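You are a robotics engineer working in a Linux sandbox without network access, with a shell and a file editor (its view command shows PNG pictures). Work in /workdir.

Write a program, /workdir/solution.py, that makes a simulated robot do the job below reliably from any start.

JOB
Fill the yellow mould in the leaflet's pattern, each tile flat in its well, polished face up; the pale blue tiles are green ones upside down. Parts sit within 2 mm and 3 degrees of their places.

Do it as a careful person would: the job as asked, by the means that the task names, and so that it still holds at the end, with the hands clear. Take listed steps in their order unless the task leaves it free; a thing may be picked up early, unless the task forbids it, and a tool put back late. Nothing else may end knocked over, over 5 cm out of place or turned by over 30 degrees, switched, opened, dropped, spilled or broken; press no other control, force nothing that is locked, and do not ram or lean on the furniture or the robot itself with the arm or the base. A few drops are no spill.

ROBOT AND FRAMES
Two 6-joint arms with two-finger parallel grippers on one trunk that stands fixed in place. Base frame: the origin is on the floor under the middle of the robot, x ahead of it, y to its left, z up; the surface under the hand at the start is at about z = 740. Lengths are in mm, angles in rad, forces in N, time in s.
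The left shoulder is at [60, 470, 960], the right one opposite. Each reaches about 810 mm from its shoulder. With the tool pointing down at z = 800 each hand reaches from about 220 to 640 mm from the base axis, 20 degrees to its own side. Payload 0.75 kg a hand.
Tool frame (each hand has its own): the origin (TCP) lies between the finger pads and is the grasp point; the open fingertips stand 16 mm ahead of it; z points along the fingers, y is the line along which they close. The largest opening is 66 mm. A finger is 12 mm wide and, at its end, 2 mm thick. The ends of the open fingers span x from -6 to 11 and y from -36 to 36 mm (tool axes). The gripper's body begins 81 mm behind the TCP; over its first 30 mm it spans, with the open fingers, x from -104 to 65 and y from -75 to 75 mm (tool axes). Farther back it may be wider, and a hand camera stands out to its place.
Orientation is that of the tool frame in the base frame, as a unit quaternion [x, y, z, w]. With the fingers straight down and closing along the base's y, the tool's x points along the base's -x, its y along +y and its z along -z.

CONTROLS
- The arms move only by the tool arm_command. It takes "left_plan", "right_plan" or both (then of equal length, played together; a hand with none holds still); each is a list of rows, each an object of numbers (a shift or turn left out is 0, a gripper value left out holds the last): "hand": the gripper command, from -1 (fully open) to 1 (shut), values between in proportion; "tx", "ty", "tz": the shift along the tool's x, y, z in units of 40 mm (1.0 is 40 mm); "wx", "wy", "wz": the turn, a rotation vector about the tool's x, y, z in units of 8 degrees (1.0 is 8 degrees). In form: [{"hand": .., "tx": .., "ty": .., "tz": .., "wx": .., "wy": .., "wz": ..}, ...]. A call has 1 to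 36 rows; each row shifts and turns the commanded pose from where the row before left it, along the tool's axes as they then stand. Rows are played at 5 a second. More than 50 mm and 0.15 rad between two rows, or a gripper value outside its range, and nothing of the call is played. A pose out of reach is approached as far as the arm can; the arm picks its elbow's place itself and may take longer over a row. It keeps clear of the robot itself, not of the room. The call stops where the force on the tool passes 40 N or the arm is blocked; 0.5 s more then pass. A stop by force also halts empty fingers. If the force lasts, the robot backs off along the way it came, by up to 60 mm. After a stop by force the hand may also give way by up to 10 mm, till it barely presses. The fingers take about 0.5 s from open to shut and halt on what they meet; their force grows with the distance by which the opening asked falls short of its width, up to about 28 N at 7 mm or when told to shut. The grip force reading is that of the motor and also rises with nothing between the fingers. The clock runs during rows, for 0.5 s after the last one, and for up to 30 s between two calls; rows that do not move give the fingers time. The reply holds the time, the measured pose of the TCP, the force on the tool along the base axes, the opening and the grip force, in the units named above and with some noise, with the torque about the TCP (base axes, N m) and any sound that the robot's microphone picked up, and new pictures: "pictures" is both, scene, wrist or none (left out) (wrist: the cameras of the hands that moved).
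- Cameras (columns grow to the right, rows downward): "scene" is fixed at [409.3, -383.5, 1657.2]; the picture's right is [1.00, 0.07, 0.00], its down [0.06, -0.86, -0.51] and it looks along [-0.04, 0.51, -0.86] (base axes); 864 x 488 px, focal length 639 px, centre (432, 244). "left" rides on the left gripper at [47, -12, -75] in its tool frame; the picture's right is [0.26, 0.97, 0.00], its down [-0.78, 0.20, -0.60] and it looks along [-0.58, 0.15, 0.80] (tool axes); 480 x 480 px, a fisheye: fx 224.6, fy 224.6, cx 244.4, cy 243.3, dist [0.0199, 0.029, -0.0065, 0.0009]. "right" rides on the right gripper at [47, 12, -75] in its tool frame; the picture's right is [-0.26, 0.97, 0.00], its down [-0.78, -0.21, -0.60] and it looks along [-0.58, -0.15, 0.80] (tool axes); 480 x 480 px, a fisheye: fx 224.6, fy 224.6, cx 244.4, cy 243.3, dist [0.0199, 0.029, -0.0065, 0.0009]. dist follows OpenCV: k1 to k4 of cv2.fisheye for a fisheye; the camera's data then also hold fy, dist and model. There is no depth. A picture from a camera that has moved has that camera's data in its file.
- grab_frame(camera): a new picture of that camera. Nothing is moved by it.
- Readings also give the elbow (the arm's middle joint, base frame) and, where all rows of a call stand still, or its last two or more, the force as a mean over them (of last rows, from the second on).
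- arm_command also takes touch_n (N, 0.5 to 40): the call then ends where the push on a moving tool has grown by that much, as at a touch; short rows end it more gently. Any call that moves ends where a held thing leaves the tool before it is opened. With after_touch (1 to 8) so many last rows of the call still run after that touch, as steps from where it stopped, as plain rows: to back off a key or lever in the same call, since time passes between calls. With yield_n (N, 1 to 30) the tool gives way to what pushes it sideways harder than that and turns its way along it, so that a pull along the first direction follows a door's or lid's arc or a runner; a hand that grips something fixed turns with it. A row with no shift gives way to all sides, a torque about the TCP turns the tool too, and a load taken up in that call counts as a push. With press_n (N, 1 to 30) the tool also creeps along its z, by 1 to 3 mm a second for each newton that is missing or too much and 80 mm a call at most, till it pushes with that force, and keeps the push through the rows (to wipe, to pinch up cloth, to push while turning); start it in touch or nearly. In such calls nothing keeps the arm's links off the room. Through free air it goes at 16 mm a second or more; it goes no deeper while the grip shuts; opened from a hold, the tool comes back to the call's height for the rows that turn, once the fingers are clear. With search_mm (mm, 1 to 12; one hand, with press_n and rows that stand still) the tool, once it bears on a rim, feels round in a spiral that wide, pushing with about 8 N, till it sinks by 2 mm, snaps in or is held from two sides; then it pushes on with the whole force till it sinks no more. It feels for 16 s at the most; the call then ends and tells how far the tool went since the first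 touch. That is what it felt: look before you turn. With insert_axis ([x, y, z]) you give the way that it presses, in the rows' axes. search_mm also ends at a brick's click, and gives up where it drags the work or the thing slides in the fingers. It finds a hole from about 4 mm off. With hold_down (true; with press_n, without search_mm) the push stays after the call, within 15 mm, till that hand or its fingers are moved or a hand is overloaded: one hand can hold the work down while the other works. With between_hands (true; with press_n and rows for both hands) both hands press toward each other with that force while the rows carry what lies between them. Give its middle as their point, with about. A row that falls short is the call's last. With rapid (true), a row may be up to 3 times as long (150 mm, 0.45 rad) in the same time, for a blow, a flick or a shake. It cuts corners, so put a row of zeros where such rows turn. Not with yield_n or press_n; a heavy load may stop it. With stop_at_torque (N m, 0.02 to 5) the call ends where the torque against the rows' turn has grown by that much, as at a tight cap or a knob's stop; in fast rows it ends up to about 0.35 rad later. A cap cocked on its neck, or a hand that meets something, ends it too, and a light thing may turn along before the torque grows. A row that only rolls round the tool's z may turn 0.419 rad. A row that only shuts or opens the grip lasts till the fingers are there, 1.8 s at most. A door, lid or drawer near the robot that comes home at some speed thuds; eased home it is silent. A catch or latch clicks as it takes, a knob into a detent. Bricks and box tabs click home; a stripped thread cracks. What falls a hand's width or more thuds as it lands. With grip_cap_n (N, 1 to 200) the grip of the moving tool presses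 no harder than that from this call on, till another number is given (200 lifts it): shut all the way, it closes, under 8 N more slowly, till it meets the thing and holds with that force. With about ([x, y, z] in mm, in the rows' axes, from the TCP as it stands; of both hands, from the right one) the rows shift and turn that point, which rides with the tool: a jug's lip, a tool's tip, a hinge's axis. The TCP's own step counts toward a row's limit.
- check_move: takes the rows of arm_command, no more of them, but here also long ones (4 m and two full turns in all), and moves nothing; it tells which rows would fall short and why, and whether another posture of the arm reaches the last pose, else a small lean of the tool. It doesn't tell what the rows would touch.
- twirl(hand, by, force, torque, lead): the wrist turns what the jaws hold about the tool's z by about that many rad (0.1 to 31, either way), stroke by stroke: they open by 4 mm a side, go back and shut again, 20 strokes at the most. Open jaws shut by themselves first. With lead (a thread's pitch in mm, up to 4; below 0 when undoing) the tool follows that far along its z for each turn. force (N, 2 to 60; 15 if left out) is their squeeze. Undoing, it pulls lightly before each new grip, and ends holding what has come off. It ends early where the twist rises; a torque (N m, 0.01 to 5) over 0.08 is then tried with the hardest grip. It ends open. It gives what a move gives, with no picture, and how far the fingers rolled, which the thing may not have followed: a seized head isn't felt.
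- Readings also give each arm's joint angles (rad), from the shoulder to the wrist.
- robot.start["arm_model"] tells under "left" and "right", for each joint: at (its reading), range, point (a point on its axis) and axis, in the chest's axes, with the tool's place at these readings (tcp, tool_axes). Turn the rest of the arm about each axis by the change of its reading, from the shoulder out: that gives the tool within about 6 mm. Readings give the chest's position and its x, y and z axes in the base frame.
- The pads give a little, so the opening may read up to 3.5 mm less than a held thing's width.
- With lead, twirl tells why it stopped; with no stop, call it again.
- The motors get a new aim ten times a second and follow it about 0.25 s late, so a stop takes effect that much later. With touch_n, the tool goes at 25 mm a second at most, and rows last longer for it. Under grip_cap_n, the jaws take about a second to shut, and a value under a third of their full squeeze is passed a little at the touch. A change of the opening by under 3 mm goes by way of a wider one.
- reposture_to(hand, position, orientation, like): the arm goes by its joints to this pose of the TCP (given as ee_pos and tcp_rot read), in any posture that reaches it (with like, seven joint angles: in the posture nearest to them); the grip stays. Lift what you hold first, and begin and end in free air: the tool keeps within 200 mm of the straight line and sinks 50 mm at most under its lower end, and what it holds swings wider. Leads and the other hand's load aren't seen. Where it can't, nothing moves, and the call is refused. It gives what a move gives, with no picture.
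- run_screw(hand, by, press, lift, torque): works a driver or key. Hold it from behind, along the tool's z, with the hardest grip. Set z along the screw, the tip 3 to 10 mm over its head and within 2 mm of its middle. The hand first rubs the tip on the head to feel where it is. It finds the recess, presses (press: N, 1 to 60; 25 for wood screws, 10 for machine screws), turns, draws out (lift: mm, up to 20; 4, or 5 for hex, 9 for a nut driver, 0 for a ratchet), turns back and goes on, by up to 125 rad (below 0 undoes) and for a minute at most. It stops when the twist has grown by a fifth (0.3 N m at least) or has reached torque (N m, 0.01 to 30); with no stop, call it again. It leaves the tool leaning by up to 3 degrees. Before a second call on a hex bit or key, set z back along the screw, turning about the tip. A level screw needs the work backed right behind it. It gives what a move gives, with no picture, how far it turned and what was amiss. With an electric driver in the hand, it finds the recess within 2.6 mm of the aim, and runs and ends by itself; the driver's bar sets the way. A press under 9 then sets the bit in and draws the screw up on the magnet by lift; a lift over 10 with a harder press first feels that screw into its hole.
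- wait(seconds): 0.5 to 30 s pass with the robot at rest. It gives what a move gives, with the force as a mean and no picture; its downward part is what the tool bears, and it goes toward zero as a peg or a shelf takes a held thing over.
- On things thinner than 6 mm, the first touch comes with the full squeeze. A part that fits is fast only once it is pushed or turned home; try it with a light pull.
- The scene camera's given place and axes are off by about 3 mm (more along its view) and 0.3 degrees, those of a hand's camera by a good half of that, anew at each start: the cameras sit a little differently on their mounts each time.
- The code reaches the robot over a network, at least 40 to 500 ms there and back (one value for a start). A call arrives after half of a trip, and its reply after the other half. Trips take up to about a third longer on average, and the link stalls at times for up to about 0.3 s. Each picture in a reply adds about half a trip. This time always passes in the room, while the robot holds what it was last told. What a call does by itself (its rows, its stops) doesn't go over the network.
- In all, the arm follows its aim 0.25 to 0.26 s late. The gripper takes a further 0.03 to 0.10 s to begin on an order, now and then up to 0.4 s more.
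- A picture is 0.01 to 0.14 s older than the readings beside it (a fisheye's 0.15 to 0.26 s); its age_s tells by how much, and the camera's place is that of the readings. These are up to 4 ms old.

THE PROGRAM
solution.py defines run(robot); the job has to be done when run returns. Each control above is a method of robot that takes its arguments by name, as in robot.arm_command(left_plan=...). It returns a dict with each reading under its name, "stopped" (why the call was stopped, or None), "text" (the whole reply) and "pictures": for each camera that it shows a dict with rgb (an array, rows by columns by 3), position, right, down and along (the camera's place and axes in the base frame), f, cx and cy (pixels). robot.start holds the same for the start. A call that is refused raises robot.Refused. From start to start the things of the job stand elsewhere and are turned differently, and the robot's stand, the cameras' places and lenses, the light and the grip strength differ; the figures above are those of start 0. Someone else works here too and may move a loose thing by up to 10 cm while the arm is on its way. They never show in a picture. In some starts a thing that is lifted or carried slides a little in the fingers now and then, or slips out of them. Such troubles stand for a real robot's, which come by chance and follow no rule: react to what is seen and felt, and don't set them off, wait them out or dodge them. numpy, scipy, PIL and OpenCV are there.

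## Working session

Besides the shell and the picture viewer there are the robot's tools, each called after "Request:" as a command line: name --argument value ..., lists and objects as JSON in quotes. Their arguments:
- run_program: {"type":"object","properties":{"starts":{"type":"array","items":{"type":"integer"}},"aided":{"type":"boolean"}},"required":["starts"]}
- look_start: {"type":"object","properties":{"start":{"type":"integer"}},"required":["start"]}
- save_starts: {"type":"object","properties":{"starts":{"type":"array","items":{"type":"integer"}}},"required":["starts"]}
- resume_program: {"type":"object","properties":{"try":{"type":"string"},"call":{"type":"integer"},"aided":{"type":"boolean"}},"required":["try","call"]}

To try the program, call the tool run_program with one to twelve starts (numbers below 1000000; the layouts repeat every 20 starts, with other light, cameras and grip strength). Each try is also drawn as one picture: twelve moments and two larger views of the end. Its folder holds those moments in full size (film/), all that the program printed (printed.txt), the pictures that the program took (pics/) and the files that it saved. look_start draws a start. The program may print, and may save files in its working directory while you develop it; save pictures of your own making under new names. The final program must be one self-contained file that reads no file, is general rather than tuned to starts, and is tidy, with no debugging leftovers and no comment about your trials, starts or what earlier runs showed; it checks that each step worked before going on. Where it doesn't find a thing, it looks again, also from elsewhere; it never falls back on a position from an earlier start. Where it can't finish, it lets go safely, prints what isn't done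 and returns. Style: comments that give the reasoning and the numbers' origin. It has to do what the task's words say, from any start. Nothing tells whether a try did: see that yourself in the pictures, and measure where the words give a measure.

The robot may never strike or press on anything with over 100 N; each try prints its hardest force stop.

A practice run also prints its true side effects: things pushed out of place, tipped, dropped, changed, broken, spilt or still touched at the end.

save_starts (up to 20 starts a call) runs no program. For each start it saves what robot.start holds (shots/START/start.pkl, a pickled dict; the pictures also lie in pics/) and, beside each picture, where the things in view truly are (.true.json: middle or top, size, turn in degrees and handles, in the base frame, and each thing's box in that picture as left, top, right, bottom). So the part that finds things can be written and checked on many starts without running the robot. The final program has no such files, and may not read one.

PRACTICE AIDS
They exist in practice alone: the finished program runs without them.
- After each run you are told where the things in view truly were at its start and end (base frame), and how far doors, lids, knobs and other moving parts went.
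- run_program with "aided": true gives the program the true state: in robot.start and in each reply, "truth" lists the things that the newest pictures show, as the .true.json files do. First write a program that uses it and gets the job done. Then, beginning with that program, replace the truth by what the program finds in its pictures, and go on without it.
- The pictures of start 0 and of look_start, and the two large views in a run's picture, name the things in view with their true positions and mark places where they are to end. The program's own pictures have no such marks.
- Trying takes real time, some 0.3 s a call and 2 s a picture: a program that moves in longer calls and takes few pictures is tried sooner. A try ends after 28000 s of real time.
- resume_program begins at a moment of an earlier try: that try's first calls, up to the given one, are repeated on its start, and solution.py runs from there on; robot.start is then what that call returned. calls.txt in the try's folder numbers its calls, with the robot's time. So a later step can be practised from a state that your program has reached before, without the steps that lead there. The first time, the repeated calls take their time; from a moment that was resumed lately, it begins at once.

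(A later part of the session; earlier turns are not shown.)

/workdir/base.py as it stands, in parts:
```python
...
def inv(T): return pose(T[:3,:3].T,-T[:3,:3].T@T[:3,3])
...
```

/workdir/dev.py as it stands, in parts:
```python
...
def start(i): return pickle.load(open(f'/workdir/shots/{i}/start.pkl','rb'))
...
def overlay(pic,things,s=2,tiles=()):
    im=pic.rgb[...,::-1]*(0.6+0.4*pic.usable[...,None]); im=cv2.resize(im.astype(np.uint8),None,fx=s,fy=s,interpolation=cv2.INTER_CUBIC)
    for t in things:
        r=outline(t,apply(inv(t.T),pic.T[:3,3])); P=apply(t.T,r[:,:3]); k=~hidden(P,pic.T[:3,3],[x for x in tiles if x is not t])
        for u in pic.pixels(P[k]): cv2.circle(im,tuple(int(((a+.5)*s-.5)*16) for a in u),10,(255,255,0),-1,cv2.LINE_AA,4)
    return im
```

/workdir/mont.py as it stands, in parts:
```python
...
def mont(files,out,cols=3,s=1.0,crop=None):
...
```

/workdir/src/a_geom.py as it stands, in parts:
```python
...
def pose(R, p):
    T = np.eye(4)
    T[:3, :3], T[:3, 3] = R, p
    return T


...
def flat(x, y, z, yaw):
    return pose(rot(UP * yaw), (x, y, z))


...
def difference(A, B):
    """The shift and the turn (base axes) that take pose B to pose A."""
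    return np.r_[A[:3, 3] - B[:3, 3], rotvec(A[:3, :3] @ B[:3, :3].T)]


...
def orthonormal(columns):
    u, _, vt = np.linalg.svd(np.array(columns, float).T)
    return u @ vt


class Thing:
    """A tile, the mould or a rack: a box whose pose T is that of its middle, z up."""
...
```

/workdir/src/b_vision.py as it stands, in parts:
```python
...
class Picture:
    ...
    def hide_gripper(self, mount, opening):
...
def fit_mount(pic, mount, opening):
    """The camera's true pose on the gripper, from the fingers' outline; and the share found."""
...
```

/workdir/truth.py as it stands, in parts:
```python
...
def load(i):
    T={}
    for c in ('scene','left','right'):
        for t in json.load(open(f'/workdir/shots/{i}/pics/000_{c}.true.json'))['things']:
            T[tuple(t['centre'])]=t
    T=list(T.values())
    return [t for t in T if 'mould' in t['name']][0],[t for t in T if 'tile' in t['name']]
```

```bash
cd /workdir && ls && cat src/a_geom.py && cat src/b_vision.py
```

```text
base.py
dev.py
e1.py
e2.py
e3.py
kin0.py
mont.py
pics
runs
shots
solution.py
src
start0
t1.py
t10.py
t11.py
t12.py
t2.py
t3.py
t4.py
t5.py
t6.py
t7.py
t8.py
t9.py
truth.py
v
vis0.py
import itertools

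import cv2
import numpy as np
from scipy.ndimage import gaussian_filter1d
from scipy.spatial.transform import Rotation

DEG = np.pi / 180
UP = np.array([0.0, 0.0, 1.0])

# Sizes in mm, measured in close hand-camera pictures. Heights are above the floor.
TABLE = 740.0
HALF = {"tile": np.array([24.0, 24.0, 4.0]),
        "mould": np.array([110.0, 110.0, 4.0]),
        "rack": np.array([160.0, 85.0, 2.0])}
PITCH = 51.0                 # from well to well; a well is 49.5 wide
RIM_INSIDE = 101.2           # from the mould's middle to the inside of its rim
RIB_TOP = TABLE + 7.4
WELL_FLOOR = TABLE + 3.0
RAIL_TOP = TABLE + 16.0
BEVEL = 0.5                  # radius of a tile's edges
SLOTS = [(x, y) for x in (-120, -40, 40, 120) for y in (-44, 44)]   # tile places on a rack
TIP = np.array([3.3, 0.0, 16.6])   # middle of the fingers' end edges in the tool frame
TIP_HALF = 5.0                     # half the length of that edge


# ---------------------------------------------------------------- geometry

def pose(R, p):
    T = np.eye(4)
    T[:3, :3], T[:3, 3] = R, p
    return T


def shift(x, y, z):
    return pose(np.eye(3), (x, y, z))


def inv(T):
    return pose(T[:3, :3].T, -T[:3, :3].T @ T[:3, 3])


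def rot(v):
    return cv2.Rodrigues(np.asarray(v, float))[0]


def rotvec(R):
    return Rotation.from_matrix(R).as_rotvec()


def turn(x, y, z):
    return pose(rot((x, y, z)), np.zeros(3))


def flat(x, y, z, yaw):
    return pose(rot(UP * yaw), (x, y, z))


def apply(T, P):
    return np.asarray(P, float) @ T[:3, :3].T + T[:3, 3]


def yaw_of(T):
    return np.arctan2(T[1, 0], T[0, 0])


def tilt_of(T):
    return np.arccos(np.clip(T[2, 2], -1, 1))


def wrap(angle, period=2 * np.pi):
    return (angle + period / 2) % period - period / 2


def difference(A, B):
    """The shift and the turn (base axes) that take pose B to pose A."""
    return np.r_[A[:3, 3] - B[:3, 3], rotvec(A[:3, :3] @ B[:3, :3].T)]


def moved(T, d):
    """The inverse of difference: T shifted and turned about its own origin."""
    return pose(rot(d[3:]) @ T[:3, :3], T[:3, 3] + d[:3])


def raised(T, dz):
    return shift(0, 0, dz) @ T


def distance(A, B):
    return np.linalg.norm(A[:2, 3] - B[:2, 3])


def unit(v):
    return v / (np.linalg.norm(v, axis=-1, keepdims=True) + 1e-12)


def orthonormal(columns):
    u, _, vt = np.linalg.svd(np.array(columns, float).T)
    return u @ vt


class Thing:
    """A tile, the mould or a rack: a box whose pose T is that of its middle, z up."""

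    def __init__(self, kind, T, colour=None):
        self.kind, self.T, self.half = kind, T, HALF[kind]
        self.colour = colour or kind   # of the upper face
        self.doubt = 4.0               # mm by which T may be off
        self.well = None               # a tile's well, once it lies there
        self.filled = {}               # the mould's wells that hold a tile


# ---------------------------------------------------------------- pictures

# Colours as (mean log brightness, log red/green, log green/blue) relative to the table, which
# takes out each camera's exposure and cast: the mean and the spread seen over many pictures.
COLOURS = {"table": ((-0.03, 0.00, 0.00), (0.20, 0.04, 0.04)),
           "mould": ((-0.15, 0.30, 0.62), (0.35, 0.11, 0.24)),
           "red": ((-0.53, 0.54, 0.11), (0.30, 0.17, 0.08)),
           "green": ((-0.58, -0.27, -0.01), (0.35, 0.10, 0.05)),
           "blue": ((0.15, -0.16, -0.18), (0.28, 0.05, 0.05)),
           "cream": ((0.33, -0.02, 0.04), (0.13, 0.035, 0.04)),
           "rack": ((-0.85, 0.10, 0.10), (0.30, 0.06, 0.06)),
           "robot": ((-1.30, -0.04, -0.04), (0.45, 0.07, 0.07))}
LABEL = {name: i for i, name in enumerate(COLOURS)}
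TILE_COLOURS = ("red", "green", "blue", "cream")
OPPONENT = np.array([[1 / 3, 1 / 3, 1 / 3], [1, -1, 0], [0, 1, -1]])

# A finger in the tool frame, y counted outward from its pad: three straight pieces of its
# outline as the hand camera sees it (fitted to 40 cameras' pictures), and a hull around it.
FINGER_LINES = [((7.0, 0.2, 16.6), (0.5, 0.2, 16.6), 6),
                ((-3.2, 0.64, 12.0), (-23.1, 6.06, -43.4), 28),
                ((13.5, 13.8, -9.6), (8.45, 4.5, 14.1), 20)]
FINGER_HULL = np.array([(8.6, 0, 17), (-2, 0, 17), (8.4, 4, 17), (15, 16.5, -16), (22, 27, -30),
                        (26, 34, -48), (30, 40, -72), (-34, 8, -72), (26, 8, -72)], float)
IMAGE_CIRCLE = 262   # px; beyond it a hand camera's picture is dim or black
BODY_ROW = 435       # the gripper's body fills a hand camera's picture below this row

STEP, RIDGE = 0, 1


class Picture:
    def __init__(self, data):
        self.rgb = data["rgb"].astype(np.float32)
        self.focal = np.array([data["f"], data.get("fy", data["f"])])
        self.centre = np.array([data["cx"], data["cy"]])
        self.dist = data["dist"] if data.get("model") == "fisheye" else None
        self.T = pose(orthonormal([data["right"], data["down"], data["along"]]), data["position"])
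        self.table = np.array([147.0, 138.0, 132.0])   # the table's colour in this camera
        self.usable = np.ones(self.rgb.shape[:2], np.float32)

    def project(self, P):
        """Pixels of points given in the camera's own frame."""
        if self.dist is None:
            return P[..., :2] / np.maximum(P[..., 2:], 1e-6) * self.focal + self.centre
        r = np.hypot(P[..., 0], P[..., 1]) + 1e-9
        angle = np.minimum(np.arctan2(r, P[..., 2]), 1.6)
        bent = angle * np.polyval([*self.dist[::-1], 1], angle ** 2)
        return P[..., :2] * (bent / r)[..., None] * self.focal + self.centre

    def pixels(self, P):
        """Pixels of points given in the frame that the camera's pose T is given in."""
        return self.project(apply(inv(self.T), P))

    def sample(self, image, uv):
        grid = uv.astype(np.float32).reshape(len(uv), -1, 2)
        out = cv2.remap(image, grid[..., 0], grid[..., 1], cv2.INTER_LINEAR)
        return out.reshape(uv.shape[:-1] + image.shape[2:])

    def hide_gripper(self, mount, opening):
        rows, cols = np.indices(self.usable.shape)
        mask = np.hypot(cols - self.centre[0], rows - self.centre[1]) < IMAGE_CIRCLE
        mask = (mask & (rows < BODY_ROW)).astype(np.uint8)
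        ends = np.array(list(itertools.combinations(FINGER_HULL, 2)))
        steps = np.linspace(0, 1, 24)[:, None, None]
        finger = ends[:, 0] * steps + ends[:, 1] * (1 - steps) + (0, opening / 2, 0)
        for side in (-1, 1):
            uv = self.project(apply(inv(mount), finger.reshape(-1, 3) * (1, side, 1)))
            cv2.fillConvexPoly(mask, cv2.convexHull(np.round(uv).astype(np.int32)), 0)
        self.usable = cv2.erode(mask, np.ones((5, 5)), borderValue=0).astype(np.float32)

    def balance(self, patch):
        """Learns the table's colour from the bright, greyish ones of these points on it."""
        rgb = self.sample(self.rgb, self.pixels(patch)).reshape(-1, 3)
        level = rgb.mean(1)
        greyish = (level > 70) & (np.ptp(rgb, axis=1) < 0.4 * level)
        if greyish.sum() > 30:
            self.table = np.median(rgb[greyish], axis=0)

    def shade(self, rgb):
        return np.log((rgb + 4) / (self.table + 4)) @ OPPONENT.T

    def labels(self, P):
        """The colour class at these points; -1 where the picture doesn't show them."""
        uv = self.pixels(P)
        shade = self.shade(self.sample(cv2.GaussianBlur(self.rgb, (0, 0), 0.7), uv))
        cost = [(((shade - mean) / spread) ** 2).sum(-1) + 2 * np.log(spread).sum()
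                for mean, spread in COLOURS.values()]
        return np.where(self.sample(self.usable, uv) > 0.99, np.argmin(cost, axis=0), -1)

    def edge_strength(self, uv, normal, kind, reach):
        """Offsets along each normal, up to reach px, and how clear an edge lies at each."""
        s = np.arange(-reach - 3.5, reach + 3.51, 0.5)
        line = uv[:, None] + normal[:, None] * s[:, None]
        along = normal[:, None, ::-1] * (1, -1)
        rgb = np.mean([self.sample(self.rgb, line + along * a) for a in (-1.5, -0.5, 0.5, 1.5)], 0)
        rgb = rgb / (rgb.mean(1, keepdims=True) + 15) @ OPPONENT.T
        # Hue counts more than brightness: shadows and sheen change only the latter.
        slope = gaussian_filter1d(rgb, 1.7, axis=1, order=1) * (2, 3, 3)
        ridge = -8 * gaussian_filter1d(rgb[..., 0], 2.0, axis=1, order=2)
        strength = np.where(kind[:, None] == RIDGE, ridge, np.linalg.norm(slope, axis=2))
        strength *= self.sample(self.usable, line) > 0.99
        return s[6:-6], strength[:, 6:-6]

    def find_edges(self, uv, normal, kind, reach):
        """Offset of the best edge near each point, and a weight for it (0: none there)."""
        s, strength = self.edge_strength(uv, normal, kind, reach)
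        left, mid, right = strength[:, :-2], strength[:, 1:-1], strength[:, 2:]
        peak = (mid > left) & (mid >= right) & (left > 0) & (right > 0)
        nearness = np.exp(-0.7 * (s[1:-1] / reach) ** 2)
        best = np.argmax(peak * np.tanh(np.abs(mid) / 0.12) * nearness, axis=1)
        left, mid, right, peak = (a[np.arange(len(uv)), best] for a in (left, mid, right, peak))
        offset = s[1:-1][best] + 0.25 * (left - right) / np.minimum(left - 2 * mid + right, -1e-9)
        return offset, peak * np.clip((mid - 0.02) / 0.06, 0, 1)


def outline(thing, eye):
    """Rows of (point, direction, kind, weight, side) on the edges seen from eye, in its frame."""
    rows = []

    def add(side, across, height, half, gap, kind=STEP, weight=1.0, keep=None):
        along = np.linspace(-half, half, int(2 * half / gap) + 1)
        along = along if keep is None else along[[keep(a) for a in along]]
        R = rot(UP * side * np.pi / 2)
        P = np.c_[np.full_like(along, across), along, np.full_like(along, height)] @ R.T
        rows.append(np.c_[P, np.tile([*R[:, 1], kind, weight, side], (len(P), 1))])

    def empty(side, across, along):
        x, y, _ = rot(UP * side * np.pi / 2) @ (across, along, 0)
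        return (int(x // PITCH) + 2, int(y // PITCH) + 2) not in thing.filled

    for side in range(4):
        out, _, above = rot(-UP * side * np.pi / 2) @ eye
        a, b, h = thing.half[side % 2], thing.half[1 - side % 2], thing.half[2]
        gap, bevel = (2.0, BEVEL) if thing.kind == "tile" else (4.0, 0.0)
        # A side that faces the eye shows its lower edge, and its upper one as a crease; a well
        # hides the lower edge, and the blue face stands out better than its dark sides.
        only_top = thing.well is not None or thing.colour == "blue"
        lower = out > a and not only_top
        height = -h + bevel if lower else h - bevel
        ray = unit(np.array([a - out, height - above]))
        add(side, a - bevel - bevel * ray[1], height + bevel * ray[0], b - 3, gap)
        if lower and (out - a) > 0.12 * above and thing.kind != "rack":
            add(side, a - bevel / 3, h - bevel / 3, b - 3, 2 * gap, weight=0.4)
        if thing.kind == "mould":
            if out < RIM_INSIDE - 15:
                add(side, RIM_INSIDE, h, 97, 4, keep=lambda s: empty(side, 90, s))
            for rib in (-PITCH, 0, PITCH) if side < 2 else ():
                add(side, rib, RIB_TOP - TABLE - h, 97, 4, RIDGE, keep=lambda s: (
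                    abs(wrap(s, PITCH)) > 4 and empty(side, rib - 9, s) and empty(side, rib + 9, s)))
    return np.vstack(rows)


def hidden(P, eye, tiles):
    """Which of these points lie behind one of the tiles, or closely beside it."""
    out = np.zeros(len(P), bool)
    for tile in tiles:
        start = apply(inv(tile.T), eye)
        ray = apply(inv(tile.T), P) - start + 1e-9
        half = tile.half + (0.9, 0.9, 0)
        a, b = (-half - start) / ray, (half - start) / ray
        enter, leave = np.minimum(a, b).max(1), np.maximum(a, b).min(1)
        out |= (enter < leave) & (enter < 1) & (leave > 0)
    return out


def edge_terms(pic, P, D, kind, reach):
    """For points P on edges along D: pixels, normals, and each offset's change with the point."""
    uv = pic.pixels(P)
    normal = unit((pic.pixels(P + 0.1 * D) - uv)[:, ::-1] * (1, -1))
    slope = np.stack([((pic.pixels(P + 0.1 * e) - uv) * normal).sum(1) * 10 for e in np.eye(3)], 1)
    offset, weight = pic.find_edges(uv, normal, kind, reach)
    return uv, slope, offset, weight


def fit(pic, camera_doubt, doubts, tiles=(), reaches=(6, 4, 2.5, 1.5, 1.5)):
    """Moves the camera (pic.T) and the things until their edges lie on those in the picture.

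    camera_doubt and each value of doubts {thing: ...} give how far x, y, z and the turns about
    them may be off. tiles may hide edges. Returns for each thing the share of its visible edge
    points that were found within 0.8 px, side by side (nan for a side out of sight).
    """
    things = list(doubts)
    spread = np.concatenate([camera_doubt] + [doubts[t] for t in things]) + 1e-6
    before = [pic.T] + [t.T for t in things]
    shares = {}
    for reach in reaches:
        eye = pic.T[:3, 3]
        terms = []
        for i, thing in enumerate(things):
            rows = outline(thing, apply(inv(thing.T), eye))
            P = apply(thing.T, rows[:, :3])
            seen = pic.sample(pic.usable, pic.pixels(P)[:, None])[:, 0] > 0.99
            seen &= ~hidden(P, eye, [t for t in tiles if t is not thing])
            shares[thing] = np.full(4, np.nan)
            if seen.sum() < 8:
                continue
            rows, P = rows[seen], P[seen]
            _, slope, offset, weight = edge_terms(pic, P, rows[:, 3:6] @ thing.T[:3, :3].T,
                                                  rows[:, 6], reach)
            J = np.zeros((len(P), len(spread)))
            J[:, :6] = -np.c_[slope, np.cross(P - eye, slope)]
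            J[:, 6 * i + 6:6 * i + 12] = np.c_[slope, np.cross(P - thing.T[:3, 3], slope)]
            terms.append((J * spread, offset, weight * rows[:, 7]))
            for side in range(4):
                main = (rows[:, 8] == side) & (rows[:, 7] == 1) & (rows[:, 6] == STEP)
                if main.sum() >= 4:
                    shares[thing][side] = np.mean((weight[main] > 0) & (abs(offset[main]) < 0.8))
        if not terms:
            break
        J, offset, weight = (np.concatenate(part) for part in zip(*terms))
        now = [pic.T] + [t.T for t in things]
        strayed = np.concatenate([difference(a, b) for a, b in zip(now, before)]) / spread
        step = robust_step(J, offset, weight, strayed, reach) * spread
        pic.T = moved(pic.T, step[:6])
        for i, thing in enumerate(things):
            thing.T = moved(thing.T, step[6 * i + 6:6 * i + 12])
    return shares


def robust_step(J, offset, weight, strayed, reach):
    """Least squares with a unit prior, in which ever smaller misfits count as outliers."""
    step = np.zeros(J.shape[1])
    for scale in reach * np.array([1, 0.6, 0.4, 0.3, 0.25, 0.25]):
        w = weight / (1 + ((offset - J @ step) / scale) ** 2) ** 2 / max(scale, 0.6) ** 2
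        step = np.linalg.solve(J.T @ (J * w[:, None]) + np.eye(len(step)),
                               J.T @ (w * offset) - strayed)
    return step


def fit_mount(pic, mount, opening):
    """The camera's true pose on the gripper, from the fingers' outline; and the share found."""
    P = np.vstack([np.linspace(a, b, n) for a, b, n in FINGER_LINES]) + (0, opening / 2, 0)
    D = np.vstack([np.tile(unit(np.subtract(b, a)), (n, 1)) for a, b, n in FINGER_LINES])
    P, D = np.vstack([P, P * (1, -1, 1)]), np.vstack([D, D * (1, -1, 1)])
    spread = np.array([1.5, 1.5, 2.0] + [0.17 * DEG] * 3)   # as the robot's description gives it
    pic.T = mount
    for reach in (14, 9, 5, 3, 2, 1.5):
        _, slope, offset, weight = edge_terms(pic, P, D, np.full(len(P), STEP), reach)
        J = -np.c_[slope, np.cross(P - pic.T[:3, 3], slope)] * spread
        step = robust_step(J, offset, weight * 4, difference(pic.T, mount) / spread, reach)
        pic.T = moved(pic.T, step * spread)
    return pic.T, np.mean((weight > 0) & (abs(offset) < 0.8))


def find(pic, colour, top, centre, reach, least=0.55):
    """Where things of this colour, with their top at this height, lie within reach of centre.

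    The picture is laid flat on that height and matched with the thing's shape in every turn.
    Returns (score, x, y, yaw), the best first; a perfect match scores 1.
    """
    kind = "tile" if colour in TILE_COLOURS else colour
    a, b = HALF[kind][:2]
    cell, ring = (2.0, 9.0) if kind == "tile" else (3.0, 14.0)
    n = int((np.hypot(a, b) + ring) / cell) + 1
    x, y = (c + cell * np.arange(-m, m + 1) for c, m in
            zip(centre, (np.broadcast_to(reach, 2) // cell).astype(int) + n))
    labels = pic.labels(np.stack(np.broadcast_arrays(x, y[:, None], top), axis=-1))
    unseen = (labels < 0) | (labels == LABEL["robot"])
    own = labels == LABEL[colour]
    # A large thing has to stand on the table; what lies around a tile is merely not tile.
    other = ~own & ~unseen if kind == "tile" else np.isin(labels, (LABEL["table"], LABEL["cream"]))
    inside = np.where(unseen, 0.25, np.where(own, 1, -0.5)).astype(np.float32)
    outside = np.where(unseen, 0.4, np.where(other, 1, -1.0 * own)).astype(np.float32)
    gx, gy = np.meshgrid(*[cell * np.arange(-n, n + 1)] * 2)
    yaws = np.arange(0, 180 if a != b else 90, 5 if kind == "tile" else 2) * DEG
    scores = []
    for yaw in yaws:
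        u, v = gx * np.cos(yaw) + gy * np.sin(yaw), gy * np.cos(yaw) - gx * np.sin(yaw)
        out = np.maximum(abs(u) - a, abs(v) - b)
        body = (out < -1) & ((out > -10) | (kind == "tile"))
        around = (out > 2) & (out < ring)
        scores.append(sum(cv2.matchTemplate(image, (part / part.sum()).astype(np.float32),
                                            cv2.TM_CCORR) * share
                          for image, part, share in ((inside, body, 0.6), (outside, around, 0.4))))
    best, which = np.max(scores, axis=0), np.argmax(scores, axis=0)
    found = []
    while best.max() > least:
        row, col = np.unravel_index(best.argmax(), best.shape)
        found.append((float(best[row, col]), x[col + n], y[row + n], yaws[which[row, col]]))
        cv2.circle(best, (int(col), int(row)), int(1.6 * b / cell), -1, -1)
    return found
```

```bash
cd /workdir && cat dev.py base.py kin0.py truth.py mont.py t12.py; ls runs runs/*; cat e3.py
```

```text
import pickle, json, glob, sys, time
for f in sorted(glob.glob('/workdir/src/[a-y]_*.py')): exec(compile(open(f).read(),f,'exec'))
np.set_printoptions(precision=2, suppress=True, linewidth=170)
from mont import mont
from truth import load
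def start(i): return pickle.load(open(f'/workdir/shots/{i}/start.pkl','rb'))
def loadpic(f):
    d=json.load(open(f[:-4]+'.json')); d['rgb']=cv2.imread(f)[...,::-1].copy(); return Picture(d)
PATCH=np.stack(np.broadcast_arrays(np.arange(330,660,6.),np.arange(-330,560,6.)[:,None],740.),-1)
def overlay(pic,things,s=2,tiles=()):
    im=pic.rgb[...,::-1]*(0.6+0.4*pic.usable[...,None]); im=cv2.resize(im.astype(np.uint8),None,fx=s,fy=s,interpolation=cv2.INTER_CUBIC)
    for t in things:
        r=outline(t,apply(inv(t.T),pic.T[:3,3])); P=apply(t.T,r[:,:3]); k=~hidden(P,pic.T[:3,3],[x for x in tiles if x is not t])
        for u in pic.pixels(P[k]): cv2.circle(im,tuple(int(((a+.5)*s-.5)*16) for a in u),10,(255,255,0),-1,cv2.LINE_AA,4)
    return im
import numpy as np, pickle, time
from scipy.spatial.transform import Rotation as Rot
np.set_printoptions(precision=2, suppress=True, linewidth=160)
def pose(R,p):
    T=np.eye(4); T[:3,:3]=R; T[:3,3]=p; return T
def inv(T): return pose(T[:3,:3].T,-T[:3,:3].T@T[:3,3])
def rv(v): return Rot.from_rotvec(v).as_matrix()
def lg(R): return Rot.from_matrix(R).as_rotvec()
DOWN=np.diag([-1.,1,-1])
def down(p,yaw=0,tilt=0): return pose(rv([0,0,np.radians(yaw)])@DOWN@rv([0,np.radians(tilt),0]),p)
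class Rig:
    def __init__(s,robot):
        s.robot=robot; s.r=robot.start; s.log=[]
        s.cmd={h:s.read(h) for h in ('left','right')}
    def read(s,h): return pose(Rot.from_quat(s.r[h+'_tcp_rot']).as_matrix(),s.r[h+'_ee_pos'])
    def rows(s,A,B,n=None,hand=None,step=45):
        w=lg(A[:3,:3].T@B[:3,:3]); d=B[:3,3]-A[:3,3]
        n=n or max(1,int(np.ceil(max(np.linalg.norm(d)/step,np.linalg.norm(w)/0.14))))
        out=[]
        for i in range(n):
            t=(A[:3,:3]@rv(w*i/n)).T@d/n/40; a=np.degrees(w/n)/8
            r=dict(tx=t[0],ty=t[1],tz=t[2],wx=a[0],wy=a[1],wz=a[2]); r={k:float(v) for k,v in r.items()}
            if hand is not None: r['hand']=hand
            out.append(r)
        return out
    def go(s,h,T,tag='',still=0,n=None,hand=None,step=45,**kw):
        rows=s.rows(s.cmd[h],T,n,hand,step)+[{'tx':0.}]*still
        s.r=s.robot.arm_command(**{h+'_plan':rows},**kw); s.cmd[h]=T.copy()
        s.note(h,tag); return s.r
    def note(s,h,tag):
        M=s.read(h); T=s.cmd[h]
        print(f"{tag:10s} t={s.r['t']:.1f} cmd",T[:3,3],'err',M[:3,3]-T[:3,3],'rot',np.degrees(lg(M[:3,:3]@T[:3,:3].T)),'F',np.array(s.r[h+'_ft_force']),'w',s.r[h+'_gripper_width'],s.r[h+'_grasp_force'],s.r['stopped'] or '')
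        s.log.append((tag,h,T.copy(),s.r))
    def save(s): pickle.dump(s.log,open('log.pkl','wb'))
from base import *
J=[0,1,3,4,5,6]
class Kin:
    def __init__(s,start,h):
        m=start['arm_model'][h]; s.q0=np.array(m['at'])[J]; s.rng=np.array(m['range'])[J]
        s.pt=np.array(m['point'])[J]+[0,0,960.]; s.ax=np.array(m['axis'])[J]; s.ax/=np.linalg.norm(s.ax,axis=1,keepdims=True)
        u,_,vt=np.linalg.svd(np.array(m['tool_axes']).T); s.T0=pose(u@vt,np.array(m['tcp'])+[0,0,960.])
    def fk(s,q):
        T=np.eye(4); A=[];P=[]
        for a,p,d in zip(s.ax,s.pt,q-s.q0):
            A.append(T[:3,:3]@a); P.append(T[:3,:3]@p+T[:3,3]); R=rv(a*d); T=T@pose(R,p-R@p)
        T=T@s.T0; A=np.array(A); return T,np.vstack([np.cross(A,T[:3,3]-np.array(P)).T,A.T])
    def ik(s,T,q):
        for _ in range(30):
            M,Jc=s.fk(q); e=np.r_[T[:3,3]-M[:3,3],lg(T[:3,:3]@M[:3,:3].T)]
            d=np.linalg.solve(Jc,e); q=q+d*min(1,0.3/(abs(d).max()+1e-12))
            if abs(d).max()<1e-7: break
        return q
import json, numpy as np
def load(i):
    T={}
    for c in ('scene','left','right'):
        for t in json.load(open(f'/workdir/shots/{i}/pics/000_{c}.true.json'))['things']:
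            T[tuple(t['centre'])]=t
    T=list(T.values())
    return [t for t in T if 'mould' in t['name']][0],[t for t in T if 'tile' in t['name']]
import cv2, numpy as np, sys
def mont(files,out,cols=3,s=1.0,crop=None):
    ims=[]
    for f in files:
        im=cv2.imread(f) if isinstance(f,str) else f
        if crop: im=im[crop[1]:crop[3],crop[0]:crop[2]]
        im=cv2.resize(im,None,fx=s,fy=s,interpolation=cv2.INTER_CUBIC if s>1 else cv2.INTER_AREA)
        if isinstance(f,str): cv2.putText(im,f.split('/')[-1][:-4],(4,16),0,0.5,(0,255,255),1)
        ims.append(im)
    H=max(i.shape[0] for i in ims); W=max(i.shape[1] for i in ims)
    ims=[cv2.copyMakeBorder(i,0,H-i.shape[0],0,W-i.shape[1],0) for i in ims]
    while len(ims)%cols: ims.append(np.zeros_like(ims[0]))
    cv2.imwrite(out,np.vstack([np.hstack(ims[j:j+cols]) for j in range(0,len(ims),cols)]))
if __name__=='__main__':
    mont(sys.argv[4:],sys.argv[1],int(sys.argv[2]),float(sys.argv[3]))
from dev import *
for i in range(20):
    st=start(i); m,ts=load(i); p=Picture(st['pictures']['scene']); p.balance(PATCH); t0=time.time()
    C,Rr=(450,100),(330,580)
    f=find(p,'mould',748,C,Rr,.3); s=f'{i} M '+' '.join(f"{a[0]:.2f}({a[1]-m['centre'][0]:.0f},{a[2]-m['centre'][1]:.0f},{wrap(a[3]/DEG-m['yaw'],90):.0f})" for a in f)
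    s+=' R '+' '.join(f"{a[0]:.2f}({a[1]:.0f},{a[2]:.0f},{a[3]/DEG:.0f})" for a in find(p,'rack',744,C,Rr,.3)[:3])
    good=[];bad=[]
    for c in TILE_COLOURS:
        for a in find(p,c,764,C,Rr):
            d=min(np.hypot(a[1]-t['centre'][0],a[2]-t['centre'][1]) for t in ts); (good if d<20 else bad).append((c[0],round(a[0],2),round(d)))
    print(s,'| tiles',len(good),min(g[1] for g in good),max(g[2] for g in good),bad,round(time.time()-t0,1))
    o=''
    for h in('left','right'):
        p=Picture(st['pictures'][h]); M=pose(orthonormal(st['arm_model'][h]['tool_axes']),st[h+'_ee_pos']); X0=inv(M)@p.T
        X,sh=fit_mount(p,X0,st[h+'_gripper_width']); o+=f' {X[:3,3]} {sh:.2f}'
    if i<4: print(o)
runs:
002_start1
003_start0
004_start0
005_start0
005_start1

runs/002_start1:
pics

runs/003_start0:
calls.txt
film
film.png
log.pkl
pics
printed.txt
solution.py

runs/004_start0:
calls.txt
film
film.png
log.pkl
pics
printed.txt
solution.py

runs/005_start0:
calls.txt
film
film.png
log.pkl
pics
printed.txt
solution.py

runs/005_start1:
calls.txt
film
film.png
log.pkl
pics
printed.txt
solution.py
def run(robot):
    g=Rig(robot); h='left'; k=Kin(robot.start,h); g.cmd[h]=k.T0.copy(); t0=time.time()
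    T=down([450,190,790],7)
    g.go(h,T,'low',still=2)
    q=k.ik(T,k.q0)
    def path(qs,tag):
        rows=[]; A=g.cmd[h]
        for x in qs:
            B=k.fk(x)[0]; rows+=g.rows(A,B,1); A=B
        g.r=robot.arm_command(left_plan=rows); g.cmd[h]=A; g.note(h,tag)
    dq=np.array([.012,.016,.016,.03,.008,.02])
    path([q+dq*(-1)**i*(1-i/9) for i in range(10)],'dither')
    for j,st,n in ((4,.001,5),(3,.003,6),(1,.002,7),(0,.0015,7)):
        kick=np.zeros(6); kick[2]=.005; kick[1]=.003*(j!=1)
        for d in [1]*n+[-1]*(2*n)+[n]:
            q[j]+=d*st; path([q+kick,q],f'j{j}')
    for i in range(4): g.go(h,g.cmd[h],'zero')
    for i in range(6): path([q+kick*(-1)**i,q],'kick')
    g.save()
```

```bash
cd /workdir && cat runs/003_start0/solution.py | tail -30; ls runs/003_start0/pics runs/004_start0/pics; cat runs/003_start0/printed.txt | head -50; cat vis0.py | head -80
```

```text
        s.note(h,tag); return s.r
    def note(s,h,tag):
        M=s.read(h); T=s.cmd[h]
        print(f"{tag:10s} t={s.r['t']:.1f} cmd",T[:3,3],'err',M[:3,3]-T[:3,3],'rot',np.degrees(lg(M[:3,:3]@T[:3,:3].T)),'F',np.array(s.r[h+'_ft_force']),'w',s.r[h+'_gripper_width'],s.r[h+'_grasp_force'],s.r['stopped'] or '')
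        s.log.append((tag,h,T.copy(),s.r))
    def save(s): pickle.dump(s.log,open('log.pkl','wb'))
def run(robot):
    g=Rig(robot); h='left'
    print(robot.start.keys())
    for i in range(3): g.go(h,g.cmd[h],'zero')
    print(g.r['text'])
    g.go(h,down([400,215,900],7),'hi',still=2,pictures='wrist')
    g.go(h,down([400,215,830],7),'mid',still=2,pictures='wrist')
    g.go(h,down([400,215,790],7),'low',still=2,pictures='both')
    print(g.r['text']); print(g.r.keys()); print(g.r['truth'])
    p=np.array([400,215,790.])
    for ax in range(3):
        for d in [1]*5+[-1]*10+[1]*5:
            p[ax]+=d; g.go(h,down(p,7),f'step{ax}')
        g.go(h,down(p,7),'pic',still=2,pictures='wrist')
    for o in (-0.5,0,0.5,1):
        g.go(h,down(p,7),'grip',hand=o,still=4,pictures='wrist')
    g.go(h,down([400,215,830],7),'mid',still=2,hand=-1)
    g.go(h,down([400,215,830],97),'y97',still=2,pictures='wrist')
    g.go(h,down([400,215,830],-83),'y-83',still=2,pictures='wrist')
    g.go(h,down([400,215,830],7,-25),'t-25',still=2,pictures='both')
    g.go(h,down([400,215,830],7,25),'t25',still=2,pictures='both')
    g.go(h,down([433,454,860],16),'rack',still=2,pictures='wrist')
    g.go(h,down([433,454,805],16),'rack',still=2,pictures='both')
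    g.save()
runs/003_start0/pics:
000_left.json
000_left.png
000_right.json
000_right.png
000_scene.json
000_scene.png
004_left.json
004_left.png
005_left.json
005_left.png
007_left.json
007_left.png
007_scene.json
007_scene.png
030_left.json
030_left.png
054_left.json
054_left.png
078_left.json
078_left.png
080_left.json
080_left.png
081_left.json
081_left.png
082_left.json
082_left.png
084_left.json
084_left.png
086_left.json
086_left.png
088_left.json
088_left.png
090_left.json
090_left.png
090_scene.json
090_scene.png
091_left.json
091_left.png
091_scene.json
091_scene.png
092_left.json
092_left.png
093_left.json
093_left.png
093_scene.json
093_scene.png

runs/004_start0/pics:
000_left.json
000_left.png
000_right.json
000_right.png
000_scene.json
000_scene.png
002_left.json
002_left.png
185_left.json
185_left.png
dict_keys(['stopped', 'text', 't', 'left_ee_pos', 'left_tcp_rot', 'left_ft_force', 'left_moment', 'left_gripper_width', 'left_grasp_force', 'left_joint angles', 'left_elbow', 'right_ee_pos', 'right_tcp_rot', 'right_ft_force', 'right_moment', 'right_gripper_width', 'right_grasp_force', 'right_joint angles', 'right_elbow', 'chest position', 'chest axes', 'truth', 'pictures', 'arm_model'])
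zero       t=0.8 cmd [ 327.2  134.4 1047.4] err [0.3 0.3 0. ] rot [ 0.11 -0.11 -0.  ] F [ 0.1  0.7 -0.6] w 66.0 0.0 
zero       t=1.6 cmd [ 327.2  134.4 1047.4] err [0.3 0.3 0. ] rot [ 0.11 -0.11 -0.  ] F [0.  1.7 0.9] w 66.0 0.1 
zero       t=2.3 cmd [ 327.2  134.4 1047.4] err [0.3 0.3 0. ] rot [ 0.11 -0.11 -0.  ] F [0.1 1.1 0.3] w 66.0 0.1 
t: 2.3
left_ee_pos: [327.5, 134.7, 1047.4]
left_tcp_rot: [0.001, 1.0, 0.009, -0.006]
left_ft_force: [0.1, 1.1, 0.3]
left_mean force: [0.14, 0.44, 0.23]
left_moment: [-0.01, 0.1, -0.06]
left_gripper_width: 66.0
left_grasp_force: 0.1
left_joint angles: [0.897, 0.255, 0.0, 1.276, 0.0, 1.632, 0.894]
left_elbow: [144.8, 366.0, 1234.9]
right_ee_pos: [323.8, -140.6, 1042.7]
right_tcp_rot: [-0.003, 1.0, -0.009, -0.007]
right_ft_force: [-1.7, -0.9, -1.0]
right_mean force: [-0.65, -1.14, -0.76]
right_moment: [0.02, 0.06, 0.0]
right_gripper_width: 65.8
right_grasp_force: 0.1
right_joint angles: [0.895, 0.23, 0.0, 1.328, 0.0, 1.606, 0.888]
right_elbow: [139.5, -371.1, 1237.9]
left joints allow a turn about the tool's z of: [3.84, -2.094]
chest position: [0.1, 0.1, 960.1]
chest axes: [[1.0, 0.0, 0.0], [0.0, 1.0, 0.0], [0.0, 0.0, 1.0]]
hi         t=4.3 cmd [400. 215. 900.] err [ 0.8 -2.5  4.1] rot [-0.77 -0.62 -0.23] F [ 0.6 -1.5  5.1] w 66.0 0.0 
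mid        t=5.7 cmd [400. 215. 830.] err [ 2.3 -3.6  3.9] rot [-0.77 -0.62 -0.46] F [ 1.5 -2.   4.3] w 66.0 0.1 
low        t=6.9 cmd [400. 215. 790.] err [ 3.1 -4.5  3.6] rot [-0.65 -0.61 -0.35] F [ 0.6 -1.   4.1] w 66.0 0.0 
t: 6.9
left_ee_pos: [403.1, 210.5, 793.6]
left_tcp_rot: [-0.058, 0.998, -0.006, 0.005]
left_ft_force: [0.6, -1.0, 4.1]
left_mean force: [0.96, -1.08, 3.02]
left_moment: [0.13, 0.1, -0.02]
left_gripper_width: 66.0
left_grasp_force: 0.0
left_joint angles: [0.646, 0.522, 0.0, 1.765, 0.005, 0.841, 0.756]
left_elbow: [221.8, 348.4, 1188.9]
right_ee_pos: [323.9, -140.6, 1042.8]
right_tcp_rot: [-0.003, 1.0, -0.009, -0.007]
right_ft_force: [-0.9, -2.0, -0.9]
right_mean force: [-1.04, -0.94, -0.49]
right_moment: [0.01, 0.03, 0.03]
right_gripper_width: 65.8
right_grasp_force: 0.1
right_joint angles: [0.895, 0.23, 0.0, 1.326, 0.0, 1.606, 0.888]
right_elbow: [139.5, -371.1, 1237.9]
left joints allow a turn about the tool's z of: [3.84, -2.269]
chest position: [0.1, 0.1, 960.1]
import numpy as np, cv2, json
from base import *
from scipy.optimize import least_squares
class Pic:
    def __init__(s,d):
        s.rgb=d['rgb'].astype(np.float32); s.f=d['f']; s.fy=d.get('fy',d['f']); s.c=np.array([d['cx'],d['cy']]); s.k=d.get('dist'); s.fish=d.get('model')=='fisheye'
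        R=np.array([d['right'],d['down'],d['along']],float).T; u,_,vt=np.linalg.svd(R); s.T=pose(u@vt,d['position'])
    def px(s,P):
        P=np.asarray(P,float)
        if not s.fish: return P[...,:2]/P[...,2:]*s.f+s.c
        r=np.hypot(P[...,0],P[...,1])+1e-9; th=np.arctan2(r,P[...,2]); t2=th*th; k=s.k
        d=th*(1+t2*(k[0]+t2*(k[1]+t2*(k[2]+t2*k[3]))))
        return P[...,:2]*(d/r)[...,None]*[s.f,s.fy]+s.c
    def ray(s,uv):
        m=(np.asarray(uv,float)-s.c)/[s.f,s.fy]
        if not s.fish:
            v=np.concatenate([m,np.ones_like(m[...,:1])],-1); return v/np.linalg.norm(v,axis=-1,keepdims=True)
        d=np.linalg.norm(m,axis=-1)+1e-9; th=d.copy(); k=s.k
        for _ in range(12):
            t2=th*th; th=d/(1+t2*(k[0]+t2*(k[1]+t2*(k[2]+t2*k[3]))))
        return np.concatenate([m*(np.sin(th)/d)[...,None],np.cos(th)[...,None]],-1)
    def at(s,uv,img=None):
        img=s.rgb if img is None else img
        uv=uv.astype(np.float32); sh=uv.shape[:-1]; u=uv.reshape(sh[0],-1,2)
        return cv2.remap(img,u[...,0],u[...,1],cv2.INTER_LINEAR).reshape(sh+img.shape[2:])
def ap(T,P): return np.asarray(P,float)@T[:3,:3].T+T[:3,3]
def loadpic(f):
    d=json.load(open(f[:-4]+'.json')); d['rgb']=cv2.imread(f)[...,::-1].copy(); return Pic(d)
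def nudge(T,x): return T@pose(rv(x[:3]),x[3:6])
def rect(p,T,half,z=0,res=4):
    g=np.arange(-half,half,1/res)+0.5/res; X,Y=np.meshgrid(g,-g); P=np.stack([X,Y,np.full_like(X,z)],-1)
    return p.at(p.px(ap(T,P)))
```

View /workdir/start0/pics/000_scene.png

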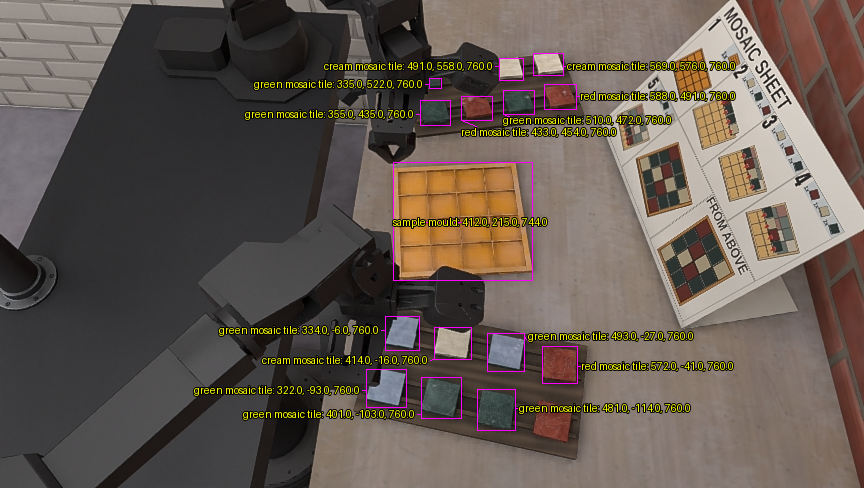

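```bash
cd /workdir && cat > t13.py <<'EOF'
from dev import *
st=start(0); m,ts=load(0)
print(m); print(ts[0])
log=pickle.load(open('runs/003_start0/log.pkl','rb'))
p=Picture(st['pictures']['left']); M=pose(orthonormal(st['arm_model']['left']['tool_axes']),st['left_ee_pos']); X0=inv(M)@p.T
X,sh=fit_mount(p,X0,st['left_gripper_width'])
ims=[]
for tag,h,T,r in log:
    if r.get('pictures') and 'left' in r['pictures'] and tag in('hi','mid','low','rack','t25','t-25','y97'):
        p=Picture(r['pictures']['left']); p.hide_gripper(X,r['left_gripper_width']); R0=p.T.copy()
        mould=Thing('mould',flat(*m['centre'],m['yaw']*DEG))
        tiles=[Thing('tile',flat(*t['centre'],t['yaw']*DEG),t['name'].split()[0]) for t in ts if t['centre'][1]>300]
        t0=time.time()
        d={mould:np.zeros(6)}; d.update({t:np.r_[.5,.5,0,0,0,1*DEG] for t in tiles})
        sh=fit(p,np.r_[5,5,5,[2*DEG]*3],d,tiles,(14,10,6,4,2.5,1.5,1.5))
        e=difference(p.T@inv(X),R0@inv(X0))
        print(tag,e[:3],e[3:]/DEG,round(time.time()-t0,2),[np.round(s,1).tolist() for s in sh.values()][:4])
        ims.append(overlay(p,[mould]+tiles,2,tiles))
mont(ims[-2:],'v/a.png',2)
mont(ims[:2],'v/b.png',2)
EOF
python3 t13.py
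```

```text
{'name': 'sample mould', 'centre': [412.0, 215.0, 744.0], 'size': [220.0, 220.0, 8.0], 'yaw': 7.0, 'tilt': 0, 'foot_top_z': [740.0, 748.0], 'box': [359, 48, 493, 204]}
{'name': 'red mosaic tile', 'centre': [588.0, 491.0, 760.0], 'size': [48.0, 48.0, 8.0], 'yaw': -76.0, 'tilt': 0, 'foot_top_z': [756.0, 764.0]}
hi [ 0.88  3.95 -1.06] [1.21 0.51 0.88] 0.66 [[1.0, 1.0, 1.0, 1.0], [nan, nan, nan, nan], [0.4, 1.0, 1.0, 0.1], [nan, nan, nan, nan]]
mid [ 1.33  4.15 -0.67] [1.06 0.6  0.76] 0.54 [[1.0, 1.0, 1.0, 1.0], [nan, nan, nan, nan], [0.7, 1.0, 1.0, 0.5], [nan, nan, nan, nan]]
low [ 1.13  4.15 -1.12] [1.04 0.64 0.7 ] 0.49 [[1.0, 1.0, 1.0, 0.9], [nan, nan, nan, nan], [1.0, 1.0, nan, nan], [nan, nan, nan, nan]]
y97 [-0.2   4.2  -0.84] [1.41 0.65 0.86] 0.57 [[1.0, 1.0, 1.0, 1.0], [nan, nan, nan, nan], [0.8, 1.0, 1.0, 1.0], [1.0, nan, 1.0, 0.7]]
t-25 [ 3.3   5.13 -0.81] [ 0.83 -0.02  0.8 ] 0.49 [[1.0, 1.0, nan, 1.0], [nan, nan, nan, nan], [1.0, 1.0, nan, nan], [nan, nan, nan, nan]]
t25 [0.57 3.89 0.12] [1.51 0.89 0.45] 0.62 [[1.0, 1.0, 1.0, 1.0], [nan, nan, nan, nan], [0.7, nan, 1.0, 1.0], [nan, nan, nan, nan]]
rack [-0.51 -0.13 -0.47] [0.65 0.84 1.27] 0.69 [[1.0, 1.0, nan, nan], [0.8, 1.0, 1.0, 1.0], [1.0, 0.0, 0.0, 0.8], [0.8, 1.0, nan, 1.0]]
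rack [ 0.16  0.37 -0.09] [0.44 1.2  1.14] 0.61 [[1.0, 1.0, nan, nan], [0.8, 1.0, 1.0, 0.5], [0.0, 0.5, 1.0, 0.8], [1.0, 1.0, nan, nan]]
```

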